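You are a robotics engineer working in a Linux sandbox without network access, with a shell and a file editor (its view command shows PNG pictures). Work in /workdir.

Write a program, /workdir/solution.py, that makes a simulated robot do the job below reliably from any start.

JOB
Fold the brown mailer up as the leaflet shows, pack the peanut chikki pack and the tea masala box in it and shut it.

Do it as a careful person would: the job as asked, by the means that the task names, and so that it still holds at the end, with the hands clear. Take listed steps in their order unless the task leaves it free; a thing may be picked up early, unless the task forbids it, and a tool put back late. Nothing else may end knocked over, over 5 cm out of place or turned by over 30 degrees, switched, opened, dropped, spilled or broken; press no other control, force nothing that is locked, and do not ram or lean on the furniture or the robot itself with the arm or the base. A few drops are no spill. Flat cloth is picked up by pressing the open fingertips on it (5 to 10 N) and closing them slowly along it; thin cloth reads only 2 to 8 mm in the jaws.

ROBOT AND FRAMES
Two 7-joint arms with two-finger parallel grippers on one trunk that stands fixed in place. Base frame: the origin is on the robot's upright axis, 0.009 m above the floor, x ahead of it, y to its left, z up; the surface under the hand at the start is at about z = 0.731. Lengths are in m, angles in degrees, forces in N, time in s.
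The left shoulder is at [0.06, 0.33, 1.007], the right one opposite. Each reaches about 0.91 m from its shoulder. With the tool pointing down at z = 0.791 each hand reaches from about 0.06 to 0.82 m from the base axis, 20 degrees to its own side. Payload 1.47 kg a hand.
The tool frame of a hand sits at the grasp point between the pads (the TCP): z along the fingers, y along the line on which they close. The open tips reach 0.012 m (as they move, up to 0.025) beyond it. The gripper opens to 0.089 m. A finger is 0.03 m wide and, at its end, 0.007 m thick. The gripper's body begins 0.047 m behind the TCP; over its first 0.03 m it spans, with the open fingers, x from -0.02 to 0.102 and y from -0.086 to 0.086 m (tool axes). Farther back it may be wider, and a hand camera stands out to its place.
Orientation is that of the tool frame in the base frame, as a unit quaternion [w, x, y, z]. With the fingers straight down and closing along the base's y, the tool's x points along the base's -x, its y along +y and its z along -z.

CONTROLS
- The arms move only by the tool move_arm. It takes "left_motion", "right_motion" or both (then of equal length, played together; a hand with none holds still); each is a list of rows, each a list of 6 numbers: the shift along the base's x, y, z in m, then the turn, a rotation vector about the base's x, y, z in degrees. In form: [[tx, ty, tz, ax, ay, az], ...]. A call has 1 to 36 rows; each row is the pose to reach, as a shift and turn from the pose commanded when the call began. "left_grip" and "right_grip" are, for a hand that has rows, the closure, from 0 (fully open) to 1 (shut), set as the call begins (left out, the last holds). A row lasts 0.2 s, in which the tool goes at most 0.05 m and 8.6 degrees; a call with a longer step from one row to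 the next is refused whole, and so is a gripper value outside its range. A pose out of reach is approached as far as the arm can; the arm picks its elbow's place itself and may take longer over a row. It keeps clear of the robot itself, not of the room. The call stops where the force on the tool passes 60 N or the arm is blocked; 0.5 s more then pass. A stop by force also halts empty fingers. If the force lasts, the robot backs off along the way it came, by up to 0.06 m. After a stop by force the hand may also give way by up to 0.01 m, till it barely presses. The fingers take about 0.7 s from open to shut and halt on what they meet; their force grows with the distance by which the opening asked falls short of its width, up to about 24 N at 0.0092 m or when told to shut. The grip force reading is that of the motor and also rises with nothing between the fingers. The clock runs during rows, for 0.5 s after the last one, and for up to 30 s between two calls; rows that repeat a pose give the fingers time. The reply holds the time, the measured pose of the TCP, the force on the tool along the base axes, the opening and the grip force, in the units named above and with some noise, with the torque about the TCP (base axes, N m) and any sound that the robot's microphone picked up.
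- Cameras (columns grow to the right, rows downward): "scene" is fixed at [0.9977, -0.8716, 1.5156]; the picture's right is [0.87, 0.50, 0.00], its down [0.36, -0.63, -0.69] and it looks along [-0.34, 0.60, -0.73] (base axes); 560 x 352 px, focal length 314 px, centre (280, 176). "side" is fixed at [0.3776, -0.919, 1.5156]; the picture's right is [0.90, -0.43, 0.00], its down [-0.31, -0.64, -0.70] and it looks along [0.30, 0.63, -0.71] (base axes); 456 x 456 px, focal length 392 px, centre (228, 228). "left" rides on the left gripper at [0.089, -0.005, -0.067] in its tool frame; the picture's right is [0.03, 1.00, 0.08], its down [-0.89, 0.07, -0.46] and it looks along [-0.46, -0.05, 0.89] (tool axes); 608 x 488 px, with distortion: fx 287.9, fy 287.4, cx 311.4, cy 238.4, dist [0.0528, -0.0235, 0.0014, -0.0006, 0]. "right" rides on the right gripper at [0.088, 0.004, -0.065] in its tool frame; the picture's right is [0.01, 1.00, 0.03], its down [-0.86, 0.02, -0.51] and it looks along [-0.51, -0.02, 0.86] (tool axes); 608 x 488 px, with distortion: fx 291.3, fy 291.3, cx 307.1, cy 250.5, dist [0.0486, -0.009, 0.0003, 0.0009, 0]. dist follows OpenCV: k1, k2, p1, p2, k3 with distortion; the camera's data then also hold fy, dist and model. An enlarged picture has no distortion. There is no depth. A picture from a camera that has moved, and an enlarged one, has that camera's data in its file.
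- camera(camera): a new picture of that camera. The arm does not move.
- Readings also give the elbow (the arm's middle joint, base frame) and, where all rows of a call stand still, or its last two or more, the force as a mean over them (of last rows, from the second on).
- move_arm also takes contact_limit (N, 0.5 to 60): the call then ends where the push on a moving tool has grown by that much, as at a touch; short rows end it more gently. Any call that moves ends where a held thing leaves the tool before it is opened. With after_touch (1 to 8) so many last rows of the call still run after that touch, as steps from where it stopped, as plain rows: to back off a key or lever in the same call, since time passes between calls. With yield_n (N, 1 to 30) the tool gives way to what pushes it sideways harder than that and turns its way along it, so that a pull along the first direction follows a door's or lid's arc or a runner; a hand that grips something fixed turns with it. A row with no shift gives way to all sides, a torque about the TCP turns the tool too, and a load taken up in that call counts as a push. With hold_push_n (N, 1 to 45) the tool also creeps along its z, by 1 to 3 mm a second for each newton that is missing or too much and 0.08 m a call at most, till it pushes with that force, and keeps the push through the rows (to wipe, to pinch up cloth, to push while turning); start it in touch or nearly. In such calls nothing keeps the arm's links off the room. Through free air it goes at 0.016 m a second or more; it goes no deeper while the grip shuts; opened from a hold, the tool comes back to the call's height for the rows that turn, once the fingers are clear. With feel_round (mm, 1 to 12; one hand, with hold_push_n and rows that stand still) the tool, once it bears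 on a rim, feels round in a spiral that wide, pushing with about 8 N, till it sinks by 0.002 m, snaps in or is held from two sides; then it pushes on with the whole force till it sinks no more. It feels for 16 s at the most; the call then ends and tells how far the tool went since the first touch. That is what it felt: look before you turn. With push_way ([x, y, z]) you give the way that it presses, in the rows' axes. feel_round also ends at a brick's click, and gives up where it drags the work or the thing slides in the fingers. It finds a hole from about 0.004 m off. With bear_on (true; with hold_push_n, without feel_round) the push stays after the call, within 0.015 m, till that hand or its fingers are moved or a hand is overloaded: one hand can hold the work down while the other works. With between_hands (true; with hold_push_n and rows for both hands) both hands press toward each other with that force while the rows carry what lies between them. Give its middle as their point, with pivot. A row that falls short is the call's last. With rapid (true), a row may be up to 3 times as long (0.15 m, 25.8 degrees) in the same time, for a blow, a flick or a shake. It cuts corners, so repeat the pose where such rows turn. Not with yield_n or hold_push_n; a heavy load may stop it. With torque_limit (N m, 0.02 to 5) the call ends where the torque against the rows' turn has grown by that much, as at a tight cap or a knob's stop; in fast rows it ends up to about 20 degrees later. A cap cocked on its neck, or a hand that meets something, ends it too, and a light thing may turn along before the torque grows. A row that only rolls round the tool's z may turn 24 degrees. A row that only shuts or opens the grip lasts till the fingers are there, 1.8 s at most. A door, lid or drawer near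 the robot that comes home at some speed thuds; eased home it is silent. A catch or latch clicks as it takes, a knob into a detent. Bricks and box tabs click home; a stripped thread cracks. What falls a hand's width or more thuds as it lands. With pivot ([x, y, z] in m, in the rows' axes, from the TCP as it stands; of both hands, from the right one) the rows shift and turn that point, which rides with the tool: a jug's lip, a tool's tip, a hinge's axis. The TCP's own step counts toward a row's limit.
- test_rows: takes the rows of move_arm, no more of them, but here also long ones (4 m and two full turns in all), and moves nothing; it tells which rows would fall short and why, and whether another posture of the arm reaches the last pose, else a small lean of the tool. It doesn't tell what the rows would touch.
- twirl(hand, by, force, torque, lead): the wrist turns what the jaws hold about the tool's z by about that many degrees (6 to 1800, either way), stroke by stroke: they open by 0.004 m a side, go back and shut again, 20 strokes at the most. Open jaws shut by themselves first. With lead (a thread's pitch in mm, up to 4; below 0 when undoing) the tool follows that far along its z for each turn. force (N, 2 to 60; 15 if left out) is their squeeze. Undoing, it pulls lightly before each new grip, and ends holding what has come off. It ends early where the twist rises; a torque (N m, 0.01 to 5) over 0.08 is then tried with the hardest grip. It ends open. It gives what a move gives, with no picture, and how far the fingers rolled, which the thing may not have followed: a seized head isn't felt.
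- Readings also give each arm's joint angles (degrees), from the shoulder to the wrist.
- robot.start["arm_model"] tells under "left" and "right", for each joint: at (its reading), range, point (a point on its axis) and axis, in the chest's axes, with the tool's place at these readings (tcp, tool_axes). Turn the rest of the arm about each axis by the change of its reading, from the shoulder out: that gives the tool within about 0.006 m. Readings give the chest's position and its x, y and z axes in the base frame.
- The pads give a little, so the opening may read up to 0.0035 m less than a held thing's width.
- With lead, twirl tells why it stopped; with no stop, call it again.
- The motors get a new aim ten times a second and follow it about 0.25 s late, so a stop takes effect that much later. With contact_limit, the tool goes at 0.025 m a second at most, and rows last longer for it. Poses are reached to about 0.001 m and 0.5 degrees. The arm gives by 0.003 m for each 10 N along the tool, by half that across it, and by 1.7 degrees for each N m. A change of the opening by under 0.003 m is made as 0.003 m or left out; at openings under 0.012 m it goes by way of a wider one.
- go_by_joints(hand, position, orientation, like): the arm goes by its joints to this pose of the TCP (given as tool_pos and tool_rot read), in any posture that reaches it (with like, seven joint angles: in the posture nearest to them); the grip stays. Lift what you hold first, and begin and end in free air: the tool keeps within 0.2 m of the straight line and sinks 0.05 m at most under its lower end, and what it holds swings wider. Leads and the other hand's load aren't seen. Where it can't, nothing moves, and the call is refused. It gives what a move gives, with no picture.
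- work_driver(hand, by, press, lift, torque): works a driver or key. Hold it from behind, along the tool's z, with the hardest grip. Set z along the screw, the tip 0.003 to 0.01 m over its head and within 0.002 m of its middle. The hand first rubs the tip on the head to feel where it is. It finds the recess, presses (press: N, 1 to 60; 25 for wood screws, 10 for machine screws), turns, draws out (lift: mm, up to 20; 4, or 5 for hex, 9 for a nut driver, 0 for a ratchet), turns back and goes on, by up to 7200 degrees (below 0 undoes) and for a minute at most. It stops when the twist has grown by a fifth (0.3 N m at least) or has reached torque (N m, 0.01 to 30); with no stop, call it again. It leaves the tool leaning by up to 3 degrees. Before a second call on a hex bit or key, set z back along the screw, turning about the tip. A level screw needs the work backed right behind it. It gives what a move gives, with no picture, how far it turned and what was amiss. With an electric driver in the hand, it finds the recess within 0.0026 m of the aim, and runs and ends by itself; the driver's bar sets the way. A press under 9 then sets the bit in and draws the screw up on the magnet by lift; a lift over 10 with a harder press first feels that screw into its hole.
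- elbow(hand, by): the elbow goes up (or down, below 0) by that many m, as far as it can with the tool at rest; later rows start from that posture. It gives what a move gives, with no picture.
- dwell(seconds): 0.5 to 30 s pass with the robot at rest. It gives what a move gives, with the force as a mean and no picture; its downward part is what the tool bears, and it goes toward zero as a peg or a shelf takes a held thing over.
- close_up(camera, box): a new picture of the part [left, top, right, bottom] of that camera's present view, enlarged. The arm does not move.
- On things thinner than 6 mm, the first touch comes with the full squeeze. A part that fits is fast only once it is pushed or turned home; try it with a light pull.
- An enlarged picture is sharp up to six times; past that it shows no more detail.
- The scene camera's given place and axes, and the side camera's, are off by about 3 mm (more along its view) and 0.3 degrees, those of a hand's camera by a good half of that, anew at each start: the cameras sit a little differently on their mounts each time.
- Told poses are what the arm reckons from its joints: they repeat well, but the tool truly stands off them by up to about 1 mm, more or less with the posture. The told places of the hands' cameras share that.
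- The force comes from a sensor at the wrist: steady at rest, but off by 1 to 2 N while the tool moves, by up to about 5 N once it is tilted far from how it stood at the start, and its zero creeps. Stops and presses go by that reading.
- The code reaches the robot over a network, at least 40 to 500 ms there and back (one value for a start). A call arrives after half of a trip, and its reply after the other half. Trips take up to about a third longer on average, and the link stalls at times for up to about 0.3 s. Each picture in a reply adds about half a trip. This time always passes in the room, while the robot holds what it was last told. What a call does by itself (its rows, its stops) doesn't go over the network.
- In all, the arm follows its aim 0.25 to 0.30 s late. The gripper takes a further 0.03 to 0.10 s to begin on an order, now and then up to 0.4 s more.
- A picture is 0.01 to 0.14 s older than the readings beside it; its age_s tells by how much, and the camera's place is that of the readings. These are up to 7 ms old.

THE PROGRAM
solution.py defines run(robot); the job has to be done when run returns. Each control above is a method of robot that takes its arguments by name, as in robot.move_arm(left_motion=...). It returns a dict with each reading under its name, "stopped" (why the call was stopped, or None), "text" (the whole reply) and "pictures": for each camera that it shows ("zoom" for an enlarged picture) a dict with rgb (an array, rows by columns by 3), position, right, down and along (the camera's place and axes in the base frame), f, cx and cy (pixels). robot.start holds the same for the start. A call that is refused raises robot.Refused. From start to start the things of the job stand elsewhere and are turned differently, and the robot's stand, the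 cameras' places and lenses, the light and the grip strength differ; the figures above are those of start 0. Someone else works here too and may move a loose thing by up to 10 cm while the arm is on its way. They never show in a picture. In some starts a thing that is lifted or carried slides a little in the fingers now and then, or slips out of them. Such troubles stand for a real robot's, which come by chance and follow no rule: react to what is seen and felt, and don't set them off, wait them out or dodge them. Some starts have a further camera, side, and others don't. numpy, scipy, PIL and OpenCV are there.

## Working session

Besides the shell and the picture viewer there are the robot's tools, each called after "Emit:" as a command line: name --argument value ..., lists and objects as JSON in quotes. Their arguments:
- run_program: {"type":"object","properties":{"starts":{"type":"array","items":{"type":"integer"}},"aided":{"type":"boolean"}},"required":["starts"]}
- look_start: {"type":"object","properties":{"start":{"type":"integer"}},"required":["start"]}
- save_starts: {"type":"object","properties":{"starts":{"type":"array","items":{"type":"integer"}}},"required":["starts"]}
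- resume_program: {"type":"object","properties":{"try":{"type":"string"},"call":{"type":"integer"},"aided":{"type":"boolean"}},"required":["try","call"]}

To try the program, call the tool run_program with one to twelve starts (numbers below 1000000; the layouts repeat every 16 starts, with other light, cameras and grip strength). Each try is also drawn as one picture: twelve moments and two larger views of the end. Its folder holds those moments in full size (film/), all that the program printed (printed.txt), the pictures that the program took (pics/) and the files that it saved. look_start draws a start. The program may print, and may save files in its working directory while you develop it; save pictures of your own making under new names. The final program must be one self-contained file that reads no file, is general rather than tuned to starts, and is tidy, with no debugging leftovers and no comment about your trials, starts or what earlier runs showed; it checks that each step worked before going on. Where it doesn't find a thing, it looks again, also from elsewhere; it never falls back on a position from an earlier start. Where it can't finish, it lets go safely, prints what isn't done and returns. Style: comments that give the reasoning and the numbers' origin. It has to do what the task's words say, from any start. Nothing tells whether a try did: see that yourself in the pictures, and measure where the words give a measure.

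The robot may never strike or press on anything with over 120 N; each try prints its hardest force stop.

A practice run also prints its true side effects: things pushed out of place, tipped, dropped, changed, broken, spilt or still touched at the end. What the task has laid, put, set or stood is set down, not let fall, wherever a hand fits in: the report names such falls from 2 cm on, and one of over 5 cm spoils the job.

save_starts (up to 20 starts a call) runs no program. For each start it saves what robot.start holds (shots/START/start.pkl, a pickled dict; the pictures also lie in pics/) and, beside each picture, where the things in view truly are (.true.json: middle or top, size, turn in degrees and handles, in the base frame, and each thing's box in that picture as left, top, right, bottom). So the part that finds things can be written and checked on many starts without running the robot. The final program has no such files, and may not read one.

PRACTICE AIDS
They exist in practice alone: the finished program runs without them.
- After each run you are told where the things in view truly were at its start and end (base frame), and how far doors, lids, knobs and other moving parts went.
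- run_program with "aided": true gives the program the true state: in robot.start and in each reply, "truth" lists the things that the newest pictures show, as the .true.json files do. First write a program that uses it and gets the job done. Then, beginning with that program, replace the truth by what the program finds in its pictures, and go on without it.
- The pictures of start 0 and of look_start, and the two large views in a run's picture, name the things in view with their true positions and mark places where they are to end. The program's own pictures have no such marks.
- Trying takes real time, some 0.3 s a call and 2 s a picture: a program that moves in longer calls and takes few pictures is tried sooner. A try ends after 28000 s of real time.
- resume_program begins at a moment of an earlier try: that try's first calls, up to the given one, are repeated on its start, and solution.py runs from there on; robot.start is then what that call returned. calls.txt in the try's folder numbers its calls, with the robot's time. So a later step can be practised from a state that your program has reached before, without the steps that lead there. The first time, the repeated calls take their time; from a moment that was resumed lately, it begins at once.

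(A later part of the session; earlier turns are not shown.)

```bash
cd /workdir; cat dev/p3_job.py | head -c 29000
```

```text
# ---------------------------------------------------------------- trying and checking

def persist(hand, action, *arguments, tries=3):
    """Do the action; after a failure get the hands clear and begin it again."""
    for _ in range(tries - 1):
        try:
            return action(*arguments)
        except (Failed, hand.robot.Refused) as trouble:
            print(f'Trying again: {trouble}.')
            let_go(hand)
    return action(*arguments)


def fold(hand, stroke, rest, within, loose=()):
    """Do a stroke till the mailer shows that it worked. `rest` holds the angles to which its creases spring back;
    the first has to be met `within` so many degrees. `loose` packs may have come into the way of a failed one."""
    mailer, rest = hand.mailer, {hand.own(name): float(angle) for name, angle in rest.items()}
    crease_name = next(iter(rest))
    for _ in range(4):
        trouble = None
        try:
            stroke(hand)
        except (Failed, hand.robot.Refused) as failure:
            trouble = failure
            let_go(hand)
        mailer.folds.update(rest)
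        see_mailer(hand, rest)
        if not trouble and abs(mailer.folds[crease_name] - rest[crease_name]) < within:
            return
        print(f'Trying the {crease_name} again: {trouble or "it is not folded as it should be"}.')
        for pack in loose:
            clear_away(hand, pack)
    raise Failed(f'the {crease_name} could not be folded')


# ---------------------------------------------------------------- holding the mailer

def check_hold(hand, pose):
    """The free hand sees that the mailer was not moved while this one went to `pose`."""
    if not hand.other.busy:
        see_mailer(hand.other)
    if np.linalg.norm(hand.position - pose[0]) > 18:
        raise Failed('the mailer is not held at the right place')


@contextmanager
def pressing(hand, spot, grip, height=CARD, opening=0, approach=(0, 0, 94), force=38):
    """The hand presses the mailer onto the table at `spot`, with one fingertip if it is open. Folding pushes
    with up to 10 N, so card that slides at 0.3 needs 38 N; the arm must not give by over 21 mm for it."""
    above = tip_on((*spot, height + 3), grip, opening, [1] if opening else [-1, 1])
    way_in = [moved(above, approach), above]
    hand.enter(way_in, grip=opening, staying=True)
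    if not (hand.bear(3 * W, within=12) and hand.bear(min(force, 21 / hand.give()[2, 2]) * W, within=6)):
        raise Failed('the mailer could not be held down')
    check_hold(hand, way_in[1])
    yield
    hand.let_up()
    hand.leave(*way_in[::-1])


def on_the_ears(walls, part):
    """Pose and opening with a fingertip on each ear's cut corner, the walls so much of the way to upright."""
    lean = np.maximum(walls - 55, 7) + part * (88 - walls)  # of the 64 mm from a wall's crease to that corner
    u, w = (-1, 1) * (54 - 64 * sin(lean)), 64 * cos(lean) - 1.5
    opening = np.hypot(u[1] - u[0], w[1] - w[0]) - 6
    slope = np.degrees(np.arctan2(w[1] - w[0], u[1] - u[0]))
    return tips_at((u.mean(), 84, w.mean()), tool(90, slope), opening), opening


@contextmanager
def holding_ears(hand):
    """Front and back wall spring back to 60 degrees, where their ears stand too high for the side wall. The other
    hand presses its side's ears down, which draws both walls upright, and this hand pinches its own ears there.
    It leans on them with its palm, close to the front wall: a push through the fingers would draw the walls on past
    upright, and their rims would get under the side wall's ridge."""
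    helper, walls = hand.other, np.array([hand.mailer.folds['front wall'], hand.mailer.folds['back wall']])
    pose, opening = on_the_ears(walls, 0)
    above = [moved(pose, (-50, 0, 90)), moved(pose, (0, 0, 15))]
    helper.enter(above, grip=opening)
    for part in np.linspace(0, 1, 6):
        pose, opening = on_the_ears(walls, part)
        helper.go(pose, grip=opening, step=6)
        if helper.force[2] > 10:  # the walls' creases take half of that
            raise Failed('something lies on the ears')
    way_in = [tips_at((u, 89.5, w), tool(0, 35), CARD) for u, w in ((-52, 140), (-7, 86), (8, 31), (8, 20))]
    hand.enter(way_in, grip=24, staying=True)
    if not hand.bear(3 * W, within=10):
        raise Failed('the ears were not felt')
    hand.pinch(hand.aim)
    helper.leave(moved(pose, (-3, 0, 30)), above[0])
    hand.bear(30 * W, within=6)
    hand.mailer.folds.update({'front wall': 85.0, 'back wall': 85.0})
    see_mailer(helper, ('front wall', 'back wall'))
    if min(hand.mailer.folds['front wall'], hand.mailer.folds['back wall']) < 76:
        raise Failed('the walls did not come upright')
    yield
    hand.let_up()
    hand.go(hand.aim, grip=24)
    hand.leave(*way_in[::-1])


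@contextmanager
def holding_box(hand):
    """The hand pinches the front wall, so that the light box neither turns nor tips while its lid is worked on."""
    pinch = tips_at((-54.5, 36, 48), tool(90, 0, 47), CARD)
    way_in = [moved(pinch, (-25, 80, 90)), moved(pinch, (0, 35, 35)), pinch]
    hand.enter(way_in, grip=24, staying=True)
    hand.pinch(pinch)
    hand.bear(12 * W, within=6)
    check_hold(hand, pinch)
    yield
    hand.let_up()
    hand.go(hand.aim, grip=18)
    hand.leave(*way_in[::-1])


# ---------------------------------------------------------------- the walls
# Each stroke is a list of key angles. The leans that go with them keep the knuckles, the camera and the forearm
# off the table, the standing panels and the other hand.

def crease(hand, poses, **options):
    """Bend a crease past its goal and hold it there: the card takes some seconds to set."""
    hand.go(*poses, **options)
    hand.robot.dwell(seconds=4)


def prise(hand, panel, edge, camera, then, push=6.0, roll=0.0):
    """Bend up a flap that lies too flat for a finger to get under: a fingertip pushes against its free `edge` and
    lifts it by friction to 55 degrees, from where it springs back to 20. The bare tip slips at 0.5 of the `push`,
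    which is therefore chosen so that the crease resists with only 0.3 of it."""
    out, opening = heading(camera + 90), 75.0
    grip = turn(heading(camera), -5.5) @ turn(out, -roll) @ tool(camera)  # the idle finger stays over the card
    if hand.mailer.folds[hand.own(panel)] > 14:
        hand.enter([moved(then[0], 30 * out + 50 * W), moved(then[0], 15 * W)], then, grip=60)
        return

    def edge_at(angle):
        shift, axes = panel_place(panel, {panel: angle})
        return shift + axes @ (*edge, 0.0), axes

    def at(outside, w):
        return tip_on((*edge, w) + outside * out, grip, opening, [-1])

    # The tip has to meet a 3 mm edge, which may overhang the table, so the card's own face gives the height.
    hand.enter([at(-10, w) for w in (70, 35, 6)], then, grip=opening)
    if not hand.bear(3 * W, within=8):
        raise Failed(f'the {hand.own(panel)} was not felt')
    table = hand.position[2] - at(-10, CARD)[0][2]
    hand.go(at(-10, table + 5), at(7, table + 5), at(7, table + 0.2), step=8)
    hand.go(at(4.5, table - 0.8), at(-1, table - 0.8), step=3, settle=2)
    if not hand.bear(push * out, within=3 + push / 2):
        raise Failed(f'the edge of the {hand.own(panel)} was not felt')
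    give = hand.give()
    start, arc = hand.aim[0] + give @ hand.force, []
    for angle in (2, *range(5, 56, 5)):
        point, axes = edge_at(angle)
        force = push * axes @ (out - 0.3 * min(1, angle / 12) * W)
        arc.append((start + point - edge_at(0)[0] - give @ force, grip))
    hand.go(*arc, settle=2)
    hand.mailer.origin += min((start - at(0, 0)[0]) @ out, 0) * hand.axes @ out  # as far as the push has slid it
    if np.linalg.norm(hand.force) < 1.2:
        raise Failed(f'the {hand.own(panel)} slipped off the finger')
    hand.shift(35 * out, grip=60, step=15)


def squaring(mailer):
    """The shift and turn toward where both arms reach the blank alike; well within 5 cm and 30 degrees."""
    if mailer.squared:
        return np.zeros(3), 0.0
    shift = (MIDDLE - mailer.origin) * (1, 1, 0)
    return shift * 18 / max(np.linalg.norm(shift), 18), -np.clip(0.8 * mailer.yaw, -19, 19)


def square_up(hand):
    """Draw the blank round by the wing in the jaws."""
    mailer, (position, rotation) = hand.mailer, hand.aim
    shift, twist = squaring(mailer)
    turns = [(part * shift @ hand.axes, turn(W, part * hand.side * twist)) for part in np.linspace(0, 1, 12)]
    hand.go(*[(along + round_ @ position, round_ @ rotation) for along, round_ in turns])
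    mailer.origin, mailer.yaw, mailer.squared = mailer.origin + shift, mailer.yaw + twist, True


def raise_back_wall(hand):
    """The lid is the back wall's lever: lift it by a wing, then carry it over by the flap, between open fingers.
    The flat ears stop a wall at 135 degrees."""
    def by_the_wing(*walls):
        return [pinching('left lid wing', (176, 106), {'back wall': wall, 'left lid wing': 45}, tool(0, 0, 90))
                for wall in between(*walls)]

    def by_the_flap(wall, v=77):
        shift, axes = panel_place('tuck flap', {'back wall': wall})
        grip = tool(15 - 0.7 * wall, 28 - 0.14 * wall, 52)
        return put(shift + axes @ (232, v, -CARD / 2), grip, (-15.5, -40, tip_z(80) - 24))

    wall = hand.mailer.folds['back wall']
    first, lift = max(wall - 8, 12), by_the_wing(0, 55, 22)
    way_in = [by_the_flap(first, 150), by_the_flap(first)]
    over = [by_the_flap(angle) for angle in between(first, 133)]
    if wall < 10:
        under = [tip_on((176, v, 2), lift[0][1], 60, [-1]) for v in (140, 116)]
        with pressing(hand.other, (145, 55), tool(0, 30, 10)):
            prise(hand, 'left lid wing', (188, 136), 0, under + lift + over, roll=10)
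            hand.go(moved(under[0], (0, 10, 15)), *under, step=15)
            hand.pinch(lift[0], step=5)
        square_up(hand)
    with pressing(hand.other, (-38, 55), tool(90, 38, 18)):
        if hand.busy:
            hand.go(*lift, settle=2)
            hand.go(hand.aim, moved(hand.aim, (0, 45, 0)), *way_in, grip=80)
        else:
            hand.enter(way_in, over, grip=80)
        crease(hand, over)
        hand.leave(*[by_the_flap(angle) for angle in between(133, 55)], by_the_flap(55, 160))


def flatten_wing(hand):
    """Bend the wing flat again, or it would stand in the side wall's way."""
    def at(wall, wing, v=112):
        folds = {'back wall': wall, 'left lid wing': wing}
        return pinching('left lid wing', (178, v), folds, turn(W, -30) @ tool(0, 0, 90))

    way_in = [moved(at(66, 24, 175), 40 * W), at(66, 24, 160), at(66, 24)]
    bend = [at(*folds) for folds in between((66, 24), (100, 24), (100, -22))]
    way_out = [at(78, 0), at(78, 0, 160), moved(at(78, 15, 180), 40 * W)]
    with pressing(hand.other, (-38, 55), tool(90, 38, 18)):
        hand.enter(way_in, bend + way_out, grip=60)
        hand.pinch(bend[0])
        crease(hand, bend)
        hand.go(at(100, 0), at(89, 0), way_out[0])
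        hand.go(way_out[0], grip=50)
        hand.leave(*way_out)


def raise_front_wall(hand):
    """Prise the wall up, slip a finger under it and push it over."""
    wall = hand.mailer.folds['front wall']
    under = [tip_on((u, 32, w), tool(90, front), 60, [-1])
             for u, w, front in ((-128, 40, 8), (-122, 2, 25), (-106, 2, 25)) if wall < 42]
    path = under + [behind('front wall', (-104, 32), {'front wall': angle}, tool(90, front, out), 60, [-1])
                    for angle, front, out in between((22, 25, 0), (60, 15, 12), (135, 6, 15)) if angle > min(wall - 30, 45)]
    with pressing(hand.other, (22, -20), tool(90, 8, 40)):  # in line with the squeeze, so that the blank cannot turn
        prise(hand, 'front wall', (-117, 32), 90, path, push=12.5)
        hand.go(*path[:2], step=15)
    with pressing(hand.other, (27, 35), tool(115, 0, 12)):  # out of the wall's way
        crease(hand, path[2:], step=15)
        hand.leave(*path[:-13:-1], moved(path[-12], (-30, 0, 20)), moved(path[-12], (-40, 0, 80)))


def sweep(hand, path, approach):
    """Push a small flap round along `path`, let it spring back against the fingers, and leave the way they came."""
    hand.enter([moved(path[0], approach), path[0]], path)
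    crease(hand, path, step=15)
    hand.leave(*path[:-13:-1], moved(path[-12], (0, 25, 0)), moved(path[-12], approach))


def fold_back_ear(hand):
    """The ear lies under the leaning lid: hook its end with the fingers' edge, then push it with their tips."""
    wall = hand.mailer.folds['back wall']

    def grip(round_, lean):
        return turn(V, 90 - wall) @ turn(W, round_) @ tool(0, out=lean)

    def hooked(ear, v):
        shift, axes = panel_place('left back ear', {'back wall': wall, 'left back ear': ear})
        return put(shift + axes @ (96, v, 0), grip(52, 55), (-15.5, 0, tip_z(0) - 20))

    path = [hooked(ear, v) for ear, v in between((-10, 155), (-10, 139), (45, 137))]
    path += [behind('left back ear', (79, v), {'back wall': wall, 'left back ear': ear}, grip(round_, lean))
             for ear, v, round_, lean in between((55, 122, 52, 52), (95, 120, 60, 40), (160, 127, 80, 45))]
    with pressing(hand.other, (0, 50), tool(90, 3, 12)):
        sweep(hand, path, (-35, 55, 70))


def fold_front_ear(hand):
    wall = hand.mailer.folds['front wall']
    path = [behind('left front ear', (-79, 126), {'front wall': wall, 'left front ear': ear},
                   tool(0, 90 - wall + front, 22)) for ear, front in between((-20, 3), (90, 0), (163, -10))]
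    with pressing(hand.other, (0, 50), tool(90, 3, 12)):
        sweep(hand, path, (-35, 30, 70))


def raise_outer_wall(hand):
    """Raise the side wall from under its free end, and begin the two creases along its top."""
    def stroke(*keys):
        return [behind('left inner wall', (0, 163.3 + along),
                       {'left outer wall': outer, 'left wall top': top, 'left inner wall': inner},
                       tool(0, front, out), 40, [-1])
                for outer, top, inner, along, front, out in between(*keys) if outer > wall - 20]

    wall = hand.mailer.folds[hand.own('left outer wall')]
    under = [tip_on((0, v, w), tool(0, 27, 42), 60, [-1]) for v, w in ((240, 17), (230, 2), (212, 2)) if wall < 25]
    lift = stroke((5, 15, 23, 42, 27, 42), (25, 15, 25, 37, 25, 45), (88, 15, 25, 38, 25, 45), (96, 60, 35, 45, 25, 35))
    back = stroke((96, 60, 35, 45, 25, 35), (35, 20, 15, 45, 25, 45))
    with pressing(hand.other, (0, 50), tool(90, 3, 12)):
        prise(hand, 'left wall top', (0, 223.5), 0, under + lift)
        hand.go(*under, step=15)
        crease(hand, lift, grip=40, step=18)
        hand.leave(*back, moved(back[-1], (0, 60, 50)))


def roll_in(hand):
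    """Astride the side wall, one finger stands the outer wall up while the other rolls the inner one over the ears.
    Shutting the jaws draws its tabs over their slots, and a push on the ridge with the palm clicks them home."""
    def astride(opening, out, w, gap=-2.0):
        return put((1, 94.5 + gap, w), tool(0, 35, out), (-13, -opening / 2, tip_z(opening)))

    roll = [astride(50, *key) for key in between((52, 43, 20), (52, 41, 5), (44, 21, 5), (40, 21, -2), (27, 21, -2))]
    # The hand comes upright as the jaws close, so that the outer tip does not slide down the wall and buckle it.
    keys = between((46, 19, 21), (42, 10, 21), (32, -4, 18), (26, -3, 13), (21, -2, 12), every=9)
    closing, shut = [astride(*key) for key in keys], astride(WALL, 0, 16, 0)
    hand.enter([moved(roll[0], (0, v, 5)) for v in (110, 80)], roll + closing, grip=50)
    hand.go(*roll[:3], step=12)
    hand.go(*roll[3:], step=5)
    for pose, (opening, *_) in zip(closing, keys):
        hand.go(pose, grip=opening, step=6)
    for _ in range(15):  # the tabs rub over the base, so the jaws only creep shut
        hand.go(shut, grip=0, settle=15)
        if hand.opening < WALL + 1:
            press_home(hand)
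            break
    hand.go(hand.aim, grip=max(hand.opening + 8, 24), settle=2)
    hand.leave(shut, moved(shut, (-20, 0, 80)))


def press_home(hand):
    """Push the pinched wall's tabs into their slots. The pads stick to the outer wall, so the hand rocks its way
    down. Once the tabs have caught, the jaws can open, and the palm presses the ridge level."""
    for _ in range(5):
        if not hand.clicks and hand.bear(26 * W, within=10):
            position, rotation = hand.aim
            hand.go(*[(position, turn(V, rock) @ rotation) for rock in (-4, 4, 0)], settle=2)
    hand.let_up()
    hand.go(hand.aim, grip=WALL + 6, settle=3)
    hand.bear(28 * W, within=12)
    hand.let_up()


def lock_wall(hand, hold):
    """Each hand locks one wall, so the clicks that it has heard are those of that wall's two tabs."""
    with hold:
        for _ in range(4):
            try:
                roll_in(hand)
            except Failed:
                hand.back_out()
            if hand.clicks:
                return
    raise Failed('the tabs did not click')


def lock_first_wall(hand):
    lock_wall(hand, holding_ears(hand.other))


def lock_second_wall(hand):
    lock_wall(hand, pressing(hand.other, (0, 50), tool(90, 3, 12)))


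# ---------------------------------------------------------------- the packs

def slide(hand, pack, spot):
    """Draw the pack to `spot` with the fingertips on its top: the pads grip better than table or card."""
    place = hand.local(pack.origin)
    top, way = tip_on(place + pack.size[2] * W, tool(-150, 16)), (spot - place) * (1, 1, 0)
    hand.enter([moved(top, (-40, 0, 130)), moved(top, 60 * W), moved(top, 15 * W)], [moved(top, way)])
    hand.shift(-25 * W, step=2, touch=2)
    if not hand.bear(6 * W, within=6):
        raise Failed(f'the {pack.name} was not felt')
    hand.shift(way, step=8, settle=2)
    hand.let_up()
    hand.leave(moved(hand.aim, 60 * W), moved(hand.aim, (-40, 0, 130)))
    pack.origin = pack.origin + hand.axes @ way


def footprint(hand, pack):
    """Points along the pack's long sides, from its middle."""
    return grid(np.linspace(-0.5, 0.5, 5), (-0.5, 0.5), 0) * pack.size @ turn(W, pack.yaw).T @ hand.axes


def in_the_way(hand, points, margin=0):
    """Whether any of the points lies where the blank, or a hand lower than a pack, will come:
    round the blank, outside the wing, and where the hand leans out to get under the side wall."""
    shift, twist = squaring(hand.mailer)
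    for part in (0, 0.5, 1):
        u, v, _ = ((points - part * shift @ hand.axes) @ turn(W, part * hand.side * twist)).T
        for u0, u1, v1 in ((-135, 290, 215), (-70, 70, 245), (145, 285, 250), (-65, 45, 330 * part)):
            if np.any((u0 - margin < u) & (u < u1 + margin) & (v < v1 + margin)):
                return True
    return False


def work_on(hand, pack, next_move, *arguments):
    """Look at the pack and make the next move with it, till there is none left to make."""
    for _ in range(8):
        see_pack(hand, pack)
        hand = hand_beside(hand, pack.origin)
        try:
            if not next_move(hand, pack, *arguments):
                return
        except (Failed, hand.robot.Refused) as trouble:
            print(f'Trying the {pack.name} again: {trouble}.')
            let_go(hand)
        see_mailer(hand)
    raise Failed(f'the {pack.name} could not be brought to its place')


def move_aside(hand, pack):
    """Slide the pack to the nearest free spot that is no nearer the table's front edge than the mailer is."""
    place, rim = hand.local(pack.origin), footprint(hand, pack)
    if not in_the_way(hand, place + rim):
        return False
    spots = [spot for spot in grid(np.arange(-200, 300, 10), np.arange(200, 420, 10), 0)
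             if (hand.axes @ spot)[0] > 0 and not in_the_way(hand, spot + rim, 8)]
    slide(hand, pack, min(spots, key=lambda spot: np.linalg.norm(spot - place) + np.linalg.norm(spot)))
    return True


def clear_away(hand, pack):
    work_on(hand, pack, move_aside)


def move_in(hand, pack, half):
    """One move toward the pack's spot in the left (1) or right (-1) `half` of the box. Against the back wall and
    35 mm off the middle, it leaves room for the other pack, and for the flap and wings, which nearly reach the floor."""
    place, length = hand.local(pack.origin), np.ptp(footprint(hand, pack)[:, 0])
    across, beside = 35 * half * hand.side, np.array([0, 285, 20])
    if abs(place[0]) < 54 and abs(place[1]) < 93:
        if place[0] - length / 2 > min(-46, 49 - length) and abs(place[1] - across) < 12:
            return False
        slide(hand, pack, np.array([52.5 - length / 2, across, 0]))
        return True

    def holding(point, rotation):
        """The pose with the middle of the pack's underside at `point`, turned by `rotation` from along u.
        The hand leans toward its camera, so that in the box both stay clear of the lid."""
        return tips_at(point + rotation @ (2, 0, 6), rotation @ tool(180, 15), pack.size[1])

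    # The camera goes over the pack's inward end, away from other things, unless the box is there.
    end = (hand.side * pack.yaw + 160) % 180 - 160 - hand.side * hand.mailer.yaw
    camera = place + 115 * heading(end)
    if camera[1] < 150 and -80 < camera[0] < 90 and end < -35:
        end += 180
    u, tilt = 52 - pack.size[0] / 2, turn(U, 9 * np.sign(across))  # the tilt lifts the far knuckle over the side wall
    grasp = holding(place, turn(W, end + 180))
    way_in = [moved(grasp, w * W) for w in (150, pack.size[2] + 15, 0)]
    low = [moved(grasp, (0, v, 20)) for v in (0, max(beside[1] - place[1], 0))]
    low += [holding(beside, turn(W, angle)) for angle in between(end + 180, 0)]
    over = [holding(point, tilt) for point in ((u - 25, 170, 25), (u - 25, 150, 85), (u - 12, across, 85), (u, across, 76))]
    down = holding((u + 1, across, CARD + pack.size[1] / 2 * sin(9) + 0.5), tilt)
    if place[1] < 195 or not hand.reaches(way_in[1:]):  # no room for the open jaws, or too far for the arm
        slide(hand, pack, beside)
        return True

    hand.enter(way_in, [*low, *over, down], grip=pack.size[1] + 30)
    hand.go(grasp, grip=pack.size[1] - 5, settle=3)
    hand.carrying = hand.opening > pack.size[1] - 4.3
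    if not hand.carrying:
        raise Failed('nothing was between the fingers')
    hand.go(*low, *over)
    hand.go(moved(down, 12 * W), moved(down, 2 * U), touch=4)
    if hand.position[2] > down[0][2] + 14:  # caught on the rim: lay it on the table and take it anew
        hand.go(*over[::-1], low[-1])
        hand.shift(-22 * W, touch=4)
    hand.carrying = False
    pack.origin = np.r_[hand.measured()[0][:2], pack.origin[2]]
    hand.go(hand.aim, grip=hand.opening + 7, settle=2)
    hand.leave(moved(hand.aim, -90 * hand.aim[1][:, 2]), moved(hand.aim, (-60, 30, 150)))
    return True


# ---------------------------------------------------------------- the lid

def fold_flap(hand):
    """Pinch the flap from the side and turn it about its crease. It is left springing outward, at about 64 degrees:
    its push against the front wall is what keeps the lid shut."""
    def at(flap, spot=(252, 63)):
        return pinching('tuck flap', spot, {'back wall': 89, 'tuck flap': flap}, tool(180, 0, 90))

    first = hand.mailer.folds['tuck flap']
    bend = [at(flap) for flap in between(first, 112)]
    with holding_box(hand.other):
        # Coming and going by the flap's free edge keeps the level wrist away from tall things beside the work.
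        hand.enter([moved(at(first, (320, 105)), 30 * W), at(first, (285, 85)), bend[0]], bend, grip=70)
        hand.pinch(bend[0])
        crease(hand, bend)
        hand.go(*[at(flap) for flap in between(112, 64)])
        hand.go(hand.aim, grip=30)
        hand.leave(at(64, (262, 88)), moved(at(64, (290, 98)), 70 * W))


def fold_wing(hand):
    """Push the wing round from behind. Where the mailer's side faces away from the robot, the hand comes
    that much more from the front, to stay within the arm's reach."""
    askew = max(-hand.side * hand.mailer.yaw, 0)
    keys = (85, -3, -15 - askew / 2, 0), (90, 3, 30, 0), (89, 0, 90, 20), (86, -4, 148, 52)
    path = [behind('left lid wing', (163, 124), {'back wall': wall, 'lid': lid, 'left lid wing': wing},
                   turn(W, max(round_, askew)) @ tool(90, 0, 62)) for wall, lid, wing, round_ in between(*keys)]
    with holding_box(hand.other):
        sweep(hand, path, (0, 35, 65))


def shut_lid(hand):
    """With one fingertip on the lid and one on the flap, bring the lid down with the flap bent in past the
    front wall's rim. Once the flap is in, one finger presses the lid home."""
    def astride(lid, flap, front, out, opening=38):
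        folds, grip = {'back wall': 88, 'lid': lid, 'tuck flap': flap}, tool(90, front, out)
        shift, flap_axes = panel_place('tuck flap', folds)
        normals = np.array([panel_place('lid', folds)[1][:, 2], flap_axes[:, 2], V])
        from_crease = np.linalg.solve(normals, (-CARD / 2, -CARD / 2 + opening * normals[1] @ grip[:, 1], 0))
        return put(shift + flap_axes @ (221, 0, 0) + from_crease, grip, (12, opening / 2, tip_z(opening)))

    def on_lid(lid):
        shift, axes = panel_place('lid', {'back wall': 88, 'lid': lid})
        return put(shift + axes @ (192, 0, -CARD / 2), tool(90, 30), (12, 27, tip_z(54)))

    keys = (0, 100, -3, 25), (35, 108, 16, 12), (55, 118, 28, 3), (67, 116, 36, 0), (73, 104, 36, 0)
    path = [astride(*key) for key in between(*keys, every=4) if key[0] > min(hand.mailer.folds['lid'] - 5, 70)]
    # Only a side wall's ridge stays free of the lid; the finger comes to it from the front, past the wing.
    with pressing(hand.other, (0, 88.5), tool(0, 0, 45), RIDGE, opening=16, approach=(-35, 35, 80), force=26):
        hand.enter([moved(path[0], (0, 60, 50)), moved(path[0], (8, 0, 35))], path, grip=38)
        if hand.go(moved(path[0], 8 * U), *path, touch=16):  # the creases take about 7 N
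            raise Failed('the lid caught on the rim')
        hand.go(on_lid(75), grip=54)
        crease(hand, [on_lid(84), on_lid(94)], touch=14)
        if hand.position[2] > on_lid(90)[0][2]:
            raise Failed('the lid did not go home')
        hand.leave(moved(hand.aim, (-10, 0, 60)))


# ---------------------------------------------------------------- the job

def nearer_first(hands):
    """The hands, the one first that has less far to reach to its wing of the lid."""
    return sorted(hands, key=lambda hand: np.linalg.norm(hand.local(hand.arm.shoulder) - (176, 136, 0)))


def fold_up(hands, packs):
    for hand in hands:
        hand.shift((LOOKOUT - hand.aim[0][2]) * W)
    persist(hands[0], survey, hands)
    near, far = nearer_first(hands)
    for pack in packs:
        clear_away(near, pack)
    raised = {'left outer wall': 53, 'left wall top': 35, 'left inner wall': 15}
    locked = {'left outer wall': 89.5, 'left wall top': 91, 'left inner wall': 88, 'front wall': 89, 'back wall': 89}
    for hand, stroke, rest, within in (
            (near, raise_back_wall, {'back wall': 62, 'left lid wing': 27}, 14),
            (near, flatten_wing, {'left lid wing': 2, 'back wall': 70}, 12),
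            (near, raise_front_wall, {'front wall': 74}, 14),
            (near, fold_back_ear, {'left back ear': 91, 'back wall': 61}, 16),
            (near, fold_front_ear, {'left front ear': 92, 'front wall': 65}, 16),
            (far, fold_back_ear, {'left back ear': 91}, 16),
            (far, fold_front_ear, {'left front ear': 92}, 16),
            (far, raise_outer_wall, raised, 18),
            (far, lock_first_wall, locked, 8),
            (near, raise_outer_wall, raised, 18),
            (near, lock_second_wall, locked, 8)):
        fold(hand, stroke, rest, within, packs)


def fill(hands, packs):
    """Each hand reaches over to the far half of the box, where its tilt brings it no nearer the other arm."""
    half = -hand_beside(hands[0], packs[0].origin).side
    for pack, its_half in zip(packs, (half, -half)):
        work_on(hands[0], pack, move_in, its_half)


def shut(hands, packs):
    near, far = nearer_first(hands)
    fold(near, fold_flap, {'tuck flap': 64}, 20)
    fold(near, fold_wing, {'left lid wing': 91}, 14)
    fold(far, fold_wing, {'left lid wing': 91}, 14)
    fold(far, shut_lid, {'lid': 89.5, 'tuck flap': 89}, 12)  # the last 10 degrees hardly show; they are felt


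def run(robot):
    mailer = Mailer()
    hands = Hand(robot, mailer, 'left'), Hand(robot, mailer, 'right')
    hands[0].other, hands[1].other = hands[::-1]
    packs = Pack('peanut chikki pack', ORANGE, (1.0, 1.15, 1.3)), Pack('tea masala box', GREEN, (0.1, 0.17))
    stages = [('folding the mailer up', fold_up), ('packing it', fill), ('shutting it', shut)]
    try:
        while stages:
            stages[0][1](hands, packs)
            del stages[0]
    except (Failed, robot.Refused) as trouble:
        print(f'Stopped, as {trouble}. Not done: {", ".join(what for what, _ in stages)}.')
    finally:
        let_go(hands[0])
```

```bash
cd /workdir; cat dev/p2_eyes.py; cat dev/shim.py
```

```text
# ---------------------------------------------------------------- seeing

LOOKOUT = 330.0  # height of a hand that looks: over the open lid and over bottles on the table


class View:
    """A picture from a hand's camera, or an enlarged part of a `wide` one, in colours relative to the table's grey."""

    def __init__(self, hand, picture, wide=None):
        self.hand, self.masks = hand, {}
        self.position = np.array(picture['position']) * 1000
        self.told_axes = np.array([picture['right'], picture['down'], picture['along']]).T
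        self.lens = np.array([[picture['f'], 0, picture['cx'] - 0.5],
                              [0, picture.get('fy', picture['f']), picture['cy'] - 0.5], [0, 0, 1]])
        # The 4 keeps the logarithm calm in dark places, and leaves 0 where undistorting has no data.
        rgb = cv2.undistort(picture['rgb'].astype(np.float32) + 4, self.lens, np.array(picture.get('dist', [0.0] * 5)))
        self.shape = rgb.shape[:2]
        hidden = (rgb.min(axis=2) < 3) | self.silhouette(hand.parts()[:4] + hand.other.parts())
        self.hidden = cv2.dilate(hidden.astype(np.uint8), np.ones((9, 9)), borderValue=1) > 0
        smooth = np.maximum(cv2.GaussianBlur(rgb, (0, 0), 0.8), 1)
        grey = self.grey_from(wide, smooth) if wide else self.table_grey(smooth)
        self.rgb, self.logs = rgb / grey, np.log(smooth / grey)

    def table_grey(self, image):
        """The table is the least warm of the large things round the mailer."""
        around = self.project(self.hand.mailer.origin + grid(np.arange(-60, 260, 10), np.arange(-560, 570, 10), 0))
        around = around[~self.at(self.hidden, around)]
        colours = self.at(image, around) if len(around) else image.reshape(-1, 3)
        warmth = np.log(colours) @ WARM
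        return np.median(colours[np.abs(warmth - np.sort(warmth)[len(warmth) // 5]) < 0.12], axis=0)

    def grey_from(self, wide, image):
        """An enlarged picture has its own brightness and cast; the same spots in both pictures tell the difference."""
        pixels = grid(np.arange(20, self.shape[1], 30), np.arange(20, self.shape[0], 30), 0)[:, :2]
        spots = np.array([self.on_plane(pixel, MIDDLE[2]) for pixel in pixels])
        return np.median(self.at(image, pixels) / np.exp(wide.at(wide.logs, wide.project(spots))), axis=0)

    def closer(self, thing):
        """An enlarged view of the thing."""
        pixels, size = self.project(np.vstack(thing.parts())), np.array(self.shape[::-1])
        half = size / 2 * np.clip(((np.ptp(pixels, axis=0) + 40) / size).max(), 0.25, 1)
        middle = np.clip((pixels.min(axis=0) + pixels.max(axis=0)) / 2, half, size - half)
        box = np.r_[middle - half, middle + half].astype(int).tolist()
        return View(self.hand, self.hand.robot.close_up(camera=self.hand.name, box=box)['pictures']['zoom'], self)

    def eye(self):
        """The camera's true place and axes, as far as they are known."""
        axes = self.told_axes @ turn(self.hand.mount[3:], 1)
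        return self.position + axes @ self.hand.mount[:3], axes

    def project(self, points):
        place, axes = self.eye()
        local = (points - place) @ axes @ self.lens.T
        return local[..., :2] / np.maximum(local[..., 2:], 10)

    def on_plane(self, pixel, z):
        place, axes = self.eye()
        ray = axes @ np.linalg.solve(self.lens, (*pixel, 1))
        return place + ray * (z - place[2]) / min(ray[2], -0.05)

    def at(self, image, pixels):
        columns, rows = np.moveaxis(np.clip(np.rint(pixels), 0, np.array(self.shape[::-1]) - 1).astype(int), -1, 0)
        return image[rows, columns]

    def silhouette(self, parts):
        mask = np.zeros(self.shape, np.uint8)
        for part in parts:
            if ((part - self.position) @ self.told_axes[:, 2]).max() > 10:
                cv2.fillConvexPoly(mask, cv2.convexHull((self.project(part) * 8).astype(np.int32)), 1, shift=3)
        return mask > 0

    def drawn(self, thing):
        """Where the thing should show."""
        return self.silhouette(thing.parts()) & ~self.hidden

    def coloured(self, thing):
        """The patches that have the thing's colour, with its print filled in, numbered from 1."""
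        key = thing, thing.threshold
        if key not in self.masks:
            mask = (self.logs @ thing.tint > thing.threshold).astype(np.uint8)
            mask = cv2.morphologyEx(mask, cv2.MORPH_CLOSE, np.ones((3, 3))) & ~self.hidden
            rims = cv2.findContours(mask, cv2.RETR_EXTERNAL, cv2.CHAIN_APPROX_SIMPLE)[0]
            self.masks[key] = np.zeros(self.shape, np.uint8)
            for number, rim in enumerate((rim for rim in rims if cv2.contourArea(rim) > 80), 1):
                cv2.drawContours(self.masks[key], [rim], 0, number, -1)
        return self.masks[key]

    def middle(self, mask, z):
        """The point at height z under the middle of a patch."""
        moments = cv2.moments(mask.astype(np.uint8), True)
        return self.on_plane(np.array([moments['m10'], moments['m01']]) / max(moments['m00'], 1), z)

    def overlap(self, thing, seen):
        drawn = self.drawn(thing)
        return np.count_nonzero(drawn & seen) / max(np.count_nonzero(drawn | seen), 1)

    def outline(self, thing, reach):
        """Points every 3 px along the outline that the thing should have, and the picture's edge within `reach` px.
        Gives each point's two corners and share between them, its outward normal, the edge, and how far off it is."""
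        parts, rows, first = thing.parts(), [], 0
        for part in parts:
            pixels = self.project(part)
            hull = cv2.convexHull(pixels.astype(np.float32), returnPoints=False).ravel()
            for a, b in zip(hull, np.roll(hull, -1)):
                along = pixels[b] - pixels[a]
                length = np.linalg.norm(along)
                rows += [(first + a, first + b, share, *(pixels[a] + share * along), *(along[::-1] * (1, -1) / length))
                         for share in np.arange(2, length - 1, 3) / length]
            first += len(part)
        rows = np.reshape(rows, (-1, 7))
        across = rows[:, None, 3:5] + rows[:, None, 5:] * np.array([-3, 2, 4])[:, None]
        outermost = (self.at(self.silhouette(parts), across) == (True, False, False)).all(axis=1)
        rows = rows[outermost & ~self.at(self.hidden, across).any(axis=1)]
        points, normals = rows[:, 3:5], rows[:, 5:]

        # First the nearest step from the thing's colour to another, then the middle of its slope.
        steps = np.arange(-reach - 1, reach + 2)
        inside = self.at(self.coloured(thing), points[:, None] + normals[:, None] * steps[:, None]) > 0
        distance = np.where(inside[:, :-1] & ~inside[:, 1:], np.abs(steps[1:] - 0.5), np.inf)
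        off = steps[1:][distance.argmin(axis=1)] - 0.5
        near = np.arange(-3, 3.1, 0.5)
        samples = points[:, None] + normals[:, None] * (off[:, None] + near)[..., None]
        slope = np.maximum(-np.diff(map_coordinates(self.rgb @ thing.tint, samples.T[::-1], order=1).T), 1e-6) ** 2
        off += slope @ (near[1:] - 0.25) / slope.sum(axis=1)
        edges = points + normals * off[:, None]
        off[np.isinf(distance.min(axis=1)) | self.at(self.hidden, edges + 2 * normals)] = np.inf
        return rows[:, :2].astype(int), rows[:, 2:3], normals, edges, off

    def bears_out(self, thing, share=0.7):
        """Whether that share of the thing's outline has an edge within 2 px; a right fit has 0.8 of it or more."""
        off = self.outline(thing, 3)[4]
        return np.sum(np.abs(off) < 2) > share * max(len(off), 30)


def fit(thing, views, unknowns, reaches):
    """Move the unknowns, each given as (store, key, how far it may be off), till the thing's outline lies on the
    pictures' edges. Each round seeks edges within so many px; far ones count less, as they may be others'."""
    prior, slack = np.array([(store[key], slack) for store, key, slack in unknowns]).T

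    def misses(change, outlines, reach):
        for (store, key, _), value in zip(unknowns, prior + slack * change):
            store[key] = value
        corners, all_misses = np.vstack(thing.parts()), [change]
        for view, (ends, share, normals, edges, off) in zip(views, outlines):
            points = view.project(corners[ends[:, 0]] * (1 - share) + corners[ends[:, 1]] * share)
            miss = ((points - edges) * normals).sum(axis=1)[np.isfinite(off)]
            all_misses.append(miss / np.sqrt(1 + (3 * miss / reach) ** 2))
        return np.concatenate(all_misses)

    best = np.zeros(len(unknowns))
    for pixels in reaches:
        found = [view.outline(thing, pixels) for view in views]
        best = least_squares(misses, best, args=(found, pixels), max_nfev=5).x
        misses(best, found, pixels)


def placing(thing, mm=10, degrees=5):
    return [(thing.origin, 0, mm), (thing.origin, 1, mm), (vars(thing), 'yaw', degrees)]


def find(thing, view, z, least, **choices):
    """Lay the thing, with each mix of the `choices`, on each patch of its colour in the work area, and keep
    the best match. If that shares no more than the part `least` of its area, the thing stays as it was."""
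    best, state = least, dict(vars(thing))
    for choice in product(*choices.values()):
        vars(thing).update(zip(choices, choice))
        patches = view.coloured(thing)
        for number in range(1, int(patches.max()) + 1):
            seen = patches == number
            thing.origin = place = view.middle(seen, z)
            if 430 < place[0] < 950 and abs(place[1]) < 580 and view.overlap(thing, seen) > 0.1:
                for _ in range(3):
                    thing.origin = thing.origin + place - view.middle(view.drawn(thing), z)
                if view.overlap(thing, seen) > best:
                    best, state = view.overlap(thing, seen), dict(vars(thing))
    vars(thing).update(state)
    return best > least


def look(hand, at, camera, aside):
    """A view of the place `at`, from `aside` mm off toward the heading `camera`, between open fingers."""
    if not hand.other.busy and np.linalg.norm((hand.other.aim[0] - STANDBY)[:2]) > 60:
        hand.other.go((np.r_[STANDBY[:2], LOOKOUT], hand.other.aim[1]))
    position = at + hand.mirror @ heading(camera) * aside + LOOKOUT * W
    reach = (position - hand.arm.shoulder) * (1, 1, 0)
    position -= reach * max(1 - 610 / np.linalg.norm(reach), 0)  # as far as an upright hand gets at that height
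    hand.swing_to((hand.local(position), tool(camera - hand.side * hand.mailer.yaw)))
    if hand.opening < WIDEST - 2:
        hand.go(hand.aim, grip=WIDEST)
    return View(hand, hand.robot.camera(camera=hand.name)['pictures'][hand.name])


def find_blank(hands):
    """Find the flat blank: first in the middle of the table, then to the sides and farther back."""
    mailer = hands[0].mailer
    for offset, hand in product(((50, 0, 0), (50, 200, 0), (150, 100, 0)), hands):
        mailer.origin, mailer.yaw = np.array(MIDDLE), 0.0
        view = look(hand, mailer.origin + hand.mirror @ offset, 115, 150)
        if find(mailer, view, MIDDLE[2], 0.65, yaw=range(-180, 180, 10)):
            fit(mailer, [view], [*placing(mailer, 30, 10), (mailer.origin, 2, 15)], (24, 16, 10, 6, 3))
            if view.bears_out(mailer):
                return
    raise Failed('the flat mailer was not found')


def survey(hands):
    """Measure where the blank lies. Views from three sides also tell how each camera sits on its mount,
    and a touch gives the height, which pictures from above tell poorly."""
    mailer, toucher = hands[0].mailer, hands[1]
    find_blank(hands)
    views = [look(hand, mailer.origin + mailer.axes @ (60, 0, 0), camera, 130).closer(mailer)
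             for hand in hands for camera in (-170, 10, 115)]
    mounts = [(hand.mount, k, slack) for hand in hands for k, slack in enumerate((0.5, 0.5, 0.8, 0.05, 0.05, 0.05))]
    fit(mailer, views, [*placing(mailer), (mailer.origin, 2, 10)], (12, 8))
    fit(mailer, views, placing(mailer) + mounts, (8, 5))
    if not all(view.bears_out(mailer) for view in views):
        for hand in hands:
            hand.mount[:] = 0
        raise Failed('the views of the mailer do not agree')
    way_in = [tip_on((0, 30, CARD + w), tool(90)) for w in (97, 30, 6)]
    toucher.enter(way_in)
    if not (toucher.shift(-14 * W, step=1, touch=3) and toucher.bear(4 * W, within=4)):
        raise Failed('the mailer was not felt')
    mailer.origin[2] += toucher.position[2] - tip_z(0) - CARD
    toucher.leave(way_in[0])
    fit(mailer, views, placing(mailer) + mounts, (5, 3, 3))
    see_mailer(toucher)


def see_mailer(hand, doubtful=()):
    """Measure anew where the mailer stands and how far its creases are folded. The `doubtful` ones may have
    stayed anywhere short of their angle; where the view cannot tell, they keep it."""
    mailer = hand.mailer
    origin, yaw, folds = mailer.origin, mailer.yaw, mailer.folds
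    for camera, aside in ((115, 160), (70, 160), (150, 200)):
        view = look(hand, origin + 20 * U, camera, aside)
        for shifted in (False, True):
            mailer.origin, mailer.folds = origin.copy(), dict(folds)
            if shifted:
                find(mailer, view, origin[2], 0.5, yaw=yaw + np.arange(-40, 41, 5))
            for name in doubtful:
                scores = {}
                for angle in np.arange(folds[name] + 30, -7, -6):
                    mailer.folds[name] = angle
                    scores[angle] = view.overlap(mailer, view.coloured(mailer) > 0) - 1e-4 * abs(angle - folds[name])
                mailer.folds[name] = max(scores, key=scores.get)
            unknowns = placing(mailer) + [(mailer.folds, name, 2) for name in folds if mailer.raised(name)]
            fit(mailer, [view], unknowns, (12, 8, 5, 3, 3))
            if view.bears_out(mailer):
                fit(mailer, [view.closer(mailer)], unknowns, (5, 3))
                return
            mailer.origin, mailer.yaw, mailer.folds = origin, yaw, folds
    raise Failed('the mailer does not look as it should')


def hand_beside(hand, point):
    """The hand on whose side of the mailer a point lies."""
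    return hand if hand.local(point)[1] > 0 else hand.other


def see_pack(hand, pack):
    """Find the pack, lying flat or on its edge: at its last known place, else round the mailer and in it."""
    mailer = hand.mailer
    offsets = (40, 290, 0), (170, 170, 0), (-90, 140, 0), (0, 10, 0)
    places = [mailer.origin + each.mirror @ offset for offset in offsets for each in (hand, hand.other)]
    for place in places if pack.origin is None else [pack.origin, *places]:
        for _ in range(3):
            view = look(hand_beside(hand, place), place, -120, 25)
            if not find(pack, view, mailer.origin[2], 0.5, yaw=range(0, 180, 15), threshold=pack.thresholds,
                        size=np.array(PACK)[[[0, 1, 2], [0, 2, 1]]]):
                break
            unknowns = placing(pack) + [(pack.size, k, slack) for k, slack in enumerate((10, 5, 0.5))]
            fit(pack, [view], unknowns, (8, 5, 3))
            # Its sides are too dark to tell from the table, so it is measured only from nearly above.
            if np.linalg.norm(pack.origin - place) < 50:
                view = view.closer(pack)
                fit(pack, [view], unknowns, (10, 5, 3))
                if view.bears_out(pack, 0.6) and np.allclose(np.sort(pack.size), np.sort(PACK), rtol=0.3):
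                    return
            place = pack.origin
    pack.origin = None
    raise Failed(f'the {pack.name} was not found')


# ================================================================ dev shim
np.set_printoptions(precision=1, suppress=True, linewidth=200)
LOG = open('log.txt', 'w')
def log(*a): print(*a, file=LOG, flush=True)
def short(n): return ''.join(w[0] for w in n.split())
import sys
class Spy:
    def __init__(s, robot):
        s.r = robot; s.Refused = robot.Refused; s.hands = {}; s.verbose = vars(robot).get("verbose", 1); s.start = dict(robot.start)
        if 'left_tool_pos' not in s.start: s.start.update(robot.dwell(seconds=.5))
        s.start.setdefault('arm_model', ARM_MODEL); s.start.setdefault('chest position', [0, 0, 1.007])
    def __getattr__(s, n): return getattr(s.r, n)
    def move_arm(s, **k):
        r = s.r.move_arm(**k)
        if r['stopped'] and 'as was asked' not in r['text'] and 'stopped touch' not in r['text']: log('  NOTE #%d' % s.r._n, repr(r['stopped'])[:60], [l[:110] for l in r['text'].split('\n') if 'stopped' in l or 'left the' in l])
        return r
def _wrap(name):
    f = getattr(Hand, name)
    def g(self, *a, **k):
        r = f(self, *a, **k); fr = sys._getframe(1); names = []
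        while fr and len(names) < 3: names.append(fr.f_code.co_name); fr = fr.f_back
        txt = [l[:260] for l in self.reply['text'].split('\n') if l and not l.startswith(('time_s', 'left_', 'right_', 'chest', 'left joints', 'right joints', 'stops so far'))]
        hits = ''; gap = np.linalg.norm(self.limb()[:, None] - self.other.limb(), axis=2).min()
        if gap < 112: txt.append('NOTE gap %.0f' % gap)
        if name == 'swing_to' and (self.dbg[0] < 12 or self.robot.verbose > 1): txt.append('poor reach %.0f %s' % (self.dbg[0], np.round(self.dbg[1])))
        if getattr(self.robot.r, 'local', 0) is True:
            hits = ' '.join('%s-%s:%.0f' % (*kk, v) for kk, v in self.robot.r.hits.items() if v > .2 and (kk[0][0] == self.name[0].upper() or kk[0][2:] not in ('finger', 'pad'))); self.robot.r.hits = {}
        if self.robot.verbose > 1 or txt or (self.robot.verbose and 'bear' not in names and 'let_up' not in names and (hits or names[0] not in ('enter', 'leave'))):
            log('#%d' % self.robot.r._n, name if name != 'go' else '', '<'.join(n for n in names[:2] if n not in ('g', 'shift')), self.name[0], self.position, 'F', self.force, 'o%.1f' % self.opening, txt or '', hits)
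        return r
    setattr(Hand, name, g)
_wrap('go'); _wrap('swing_to')
_posture = Hand.posture
def _p(self, *a): self.dbg = _posture(self, *a); return self.dbg
Hand.posture = _p
_bear = Hand.bear
def _b(self, force, within):
    r = _bear(self, force, within)
    if sys._getframe(1).f_code.co_name in ('press_home', 'holding_ears', 'slide') or not r: log('#%d' % self.robot.r._n, 'BEAR', sys._getframe(1).f_code.co_name, self.name[0], self.position, force, 'F', self.force, r, 'o%.1f' % self.opening, vars(self.robot.r).get('tab', {}).get(self.name, ''))
    return r
Hand.bear = _b
_print = print
def print(*a, **k):
    _print(*a, **k)
    if not k: log('  NOTE', *a)
CAMS = {}; DIGITS = 0
def zoom(hand, P, half=110, camera='scene'):
    if getattr(hand.robot.r, 'local', 0) is True: return
    try:
        if camera not in CAMS: CAMS.update(hand.robot.camera(camera=camera)['pictures'])
    except hand.robot.Refused: return
    cam = CAMS[camera]; d = hand.to_base((np.array(P, float), np.eye(3)))[0] / 1000 - cam['position']; w = d @ cam['along']
    c = np.array([cam['cx'] + cam['f'] * (d @ cam['right']) / w, cam['cy'] + cam['f'] * (d @ cam['down']) / w]); H, Wd = cam['rgb'].shape[:2]
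    r = half / 1000 * cam['f'] / w; rx = r * Wd / H
    hand.robot.close_up(camera=camera, box=[max(0, int(c[0] - rx)), max(0, int(c[1] - r)), min(Wd, int(c[0] + rx)), min(H, int(c[1] + r))])
def true_state(robot, mailer, cams=('scene',), tag='', take=True, th=(), quiet=False):
    th = dict(th)
    for c in cams:
        rep = robot.camera(camera=c); CAMS.update(rep['pictures'])
        for t in rep['truth']: th[t['name'].replace('brown mailer ', '')] = t
    folds = dict(mailer.folds); folds.update({n: t['now'] for n, t in th.items() if n in folds})
    a, b = [], []
    for n, t in th.items():
        chain = []; p = PANELS[n][0] if n in folds else 'base'
        while p != 'base': chain.append(p); p = PANELS[p][0]
        if n in folds and ('wall' in n or n in ('lid', 'tuck flap')) and all(c in th for c in chain):
            sh, R = panel_place(n, folds); a.append(sh + R @ (*PANELS[n][1], 0)); b.append(np.array(t['pivot']) * 1000)
    origin, yaw = mailer.origin, mailer.yaw
    if 'brown mailer' in th: t = th['brown mailer']; a.append((0, 0, 1.5)); b.append(np.r_[t['centre'][:2], t['foot_top_z'][0] + .0015] * 1000)
    if len(a) > 1 and np.ptp(np.array(a)[:, :2], axis=0).max() > 50:
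        a, b = np.array(a, float), np.array(b); za = a[:, :2] @ [1, 1j]; zb = b[:, :2] @ [1, 1j]
        q = ((zb - zb.mean()) * np.conj(za - za.mean())).sum(); q /= abs(q); o = zb.mean() - q * za.mean()
        origin, yaw = np.array([o.real, o.imag, mailer.origin[2] or (b - a)[:, 2].mean()]), np.degrees(np.angle(q))
    if not quiet: log('  TRUTH', tag, '#%d' % robot.r._n, ' '.join('%s=%.*f' % (short(n), DIGITS, t['now']) for n, t in sorted(th.items()) if n in folds and abs(t['now']) > 1.5 and not (DIGITS and 'ear' in n)), '|', origin, '%.1f' % yaw)
    if take: mailer.origin, mailer.yaw, mailer.folds = origin, yaw, folds
    return th
import pickle, copy, time
REC = []; LOCAL = False; TRUE = Mailer(); TRUE.origin[2] = 0; THINGS = {}; OVERRIDE = True
_view = View.__init__
def _vi(self, hand, picture, grey=None):
    _view(self, hand, picture, grey)
    keep = lambda h: {k: v for k, v in h.reply.items() if k.startswith(h.name)}
    REC.append(dict(n=hand.robot.r._n, hand=hand.name, picture={k: v for k, v in picture.items() if k != 'rgb'}, zoom=grey is not None, reply={**keep(hand), **keep(hand.other)}, mount=hand.mount.copy(),
                    origin=hand.mailer.origin.copy(), yaw=hand.mailer.yaw, folds=dict(hand.mailer.folds), by=[f.function for f in __import__('inspect').stack(0)[1:6]], truth=hand.robot.last.get('truth')))
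    pickle.dump(REC, open('rec.pkl', 'wb'))
View.__init__ = _vi
def _keep(name):
    def f(s, **k): s.last = getattr(s.r, name)(**k); return s.last
    setattr(Spy, name, f)
_keep('camera'); _keep('close_up')
def _seen(f):
    def g(hand, *a):
        h = hand[0] if f.__name__ == 'survey' else hand; m = h.mailer; err = None; n0 = len(REC)
        if not LOCAL:
            try: f(hand, *a)
            except Failed as e: err = e
        th = {t['name'].replace('brown mailer ', ''): t for x in REC[n0:] for t in x['truth'] or ()} if not LOCAL else {t['name'].replace('brown mailer ', ''): t for t in h.robot.truth()}
        if f.__name__ == 'see_pack':
            p = a[0]; t = th.get(p.name)
            if LOCAL: p.origin, p.yaw, p.size = np.array((*np.array(t['centre'][:2]) * 1000, m.origin[2])), t['yaw'], np.array(t['size']) * 1000; look(hand_beside(h, p.origin), p.origin, -120, 25)
            if not err: log('  PACK', p.name[0], '#%d' % h.robot.r._n, m.axes.T @ (p.origin - m.origin), '%.0f' % ((p.yaw - m.yaw) % 180), p.size, *(['err', p.origin[:2] - np.array(t['centre'][:2]) * 1000, '%.1f' % ((p.yaw - t['yaw'] + 90) % 180 - 90), p.size - np.array(t['size']) * 1000] if t else []))
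        else:
            if th: TRUE.folds = dict(m.folds); true_state(h.robot, TRUE, (), th=th, quiet=True)
            if LOCAL:
                m.origin[:], m.yaw = TRUE.origin, TRUE.yaw; m.folds.update({n: x if abs(x) > 1 else 0. for n, x in TRUE.folds.items()})
                look(h, m.origin + 20 * U, 115, 160)
            d = m.axes.T @ (m.origin - TRUE.origin); bad = {n: m.folds[n] - x for n, x in TRUE.folds.items() if abs(m.folds[n] - x) > 2.5} if th else {}
            log('  SEEN', '#%d' % h.robot.r._n, ' '.join('%s=%.0f%s' % (short(n), x, '(%+.0f)' % bad[n] if n in bad else '') for n, x in sorted(m.folds.items()) if abs(x) > 1.5 or n in bad), '|', m.origin, '%.1f' % m.yaw,
                *(['err', d, '%.1f' % (m.yaw - TRUE.yaw)] if th and not LOCAL else []), err or '', *([hand[0].mount, hand[1].mount] if f.__name__ == 'survey' else []))
        if err: raise err
    return g
survey, see_mailer, see_pack = map(_seen, (survey, see_mailer, see_pack))
_run = run
def run(robot):
    global LOCAL, View
    LOCAL = getattr(robot, 'local', 0) is True and not getattr(robot, 'eyes', 0)
    if LOCAL: View = lambda *a: None
    _run(Spy(robot))
```

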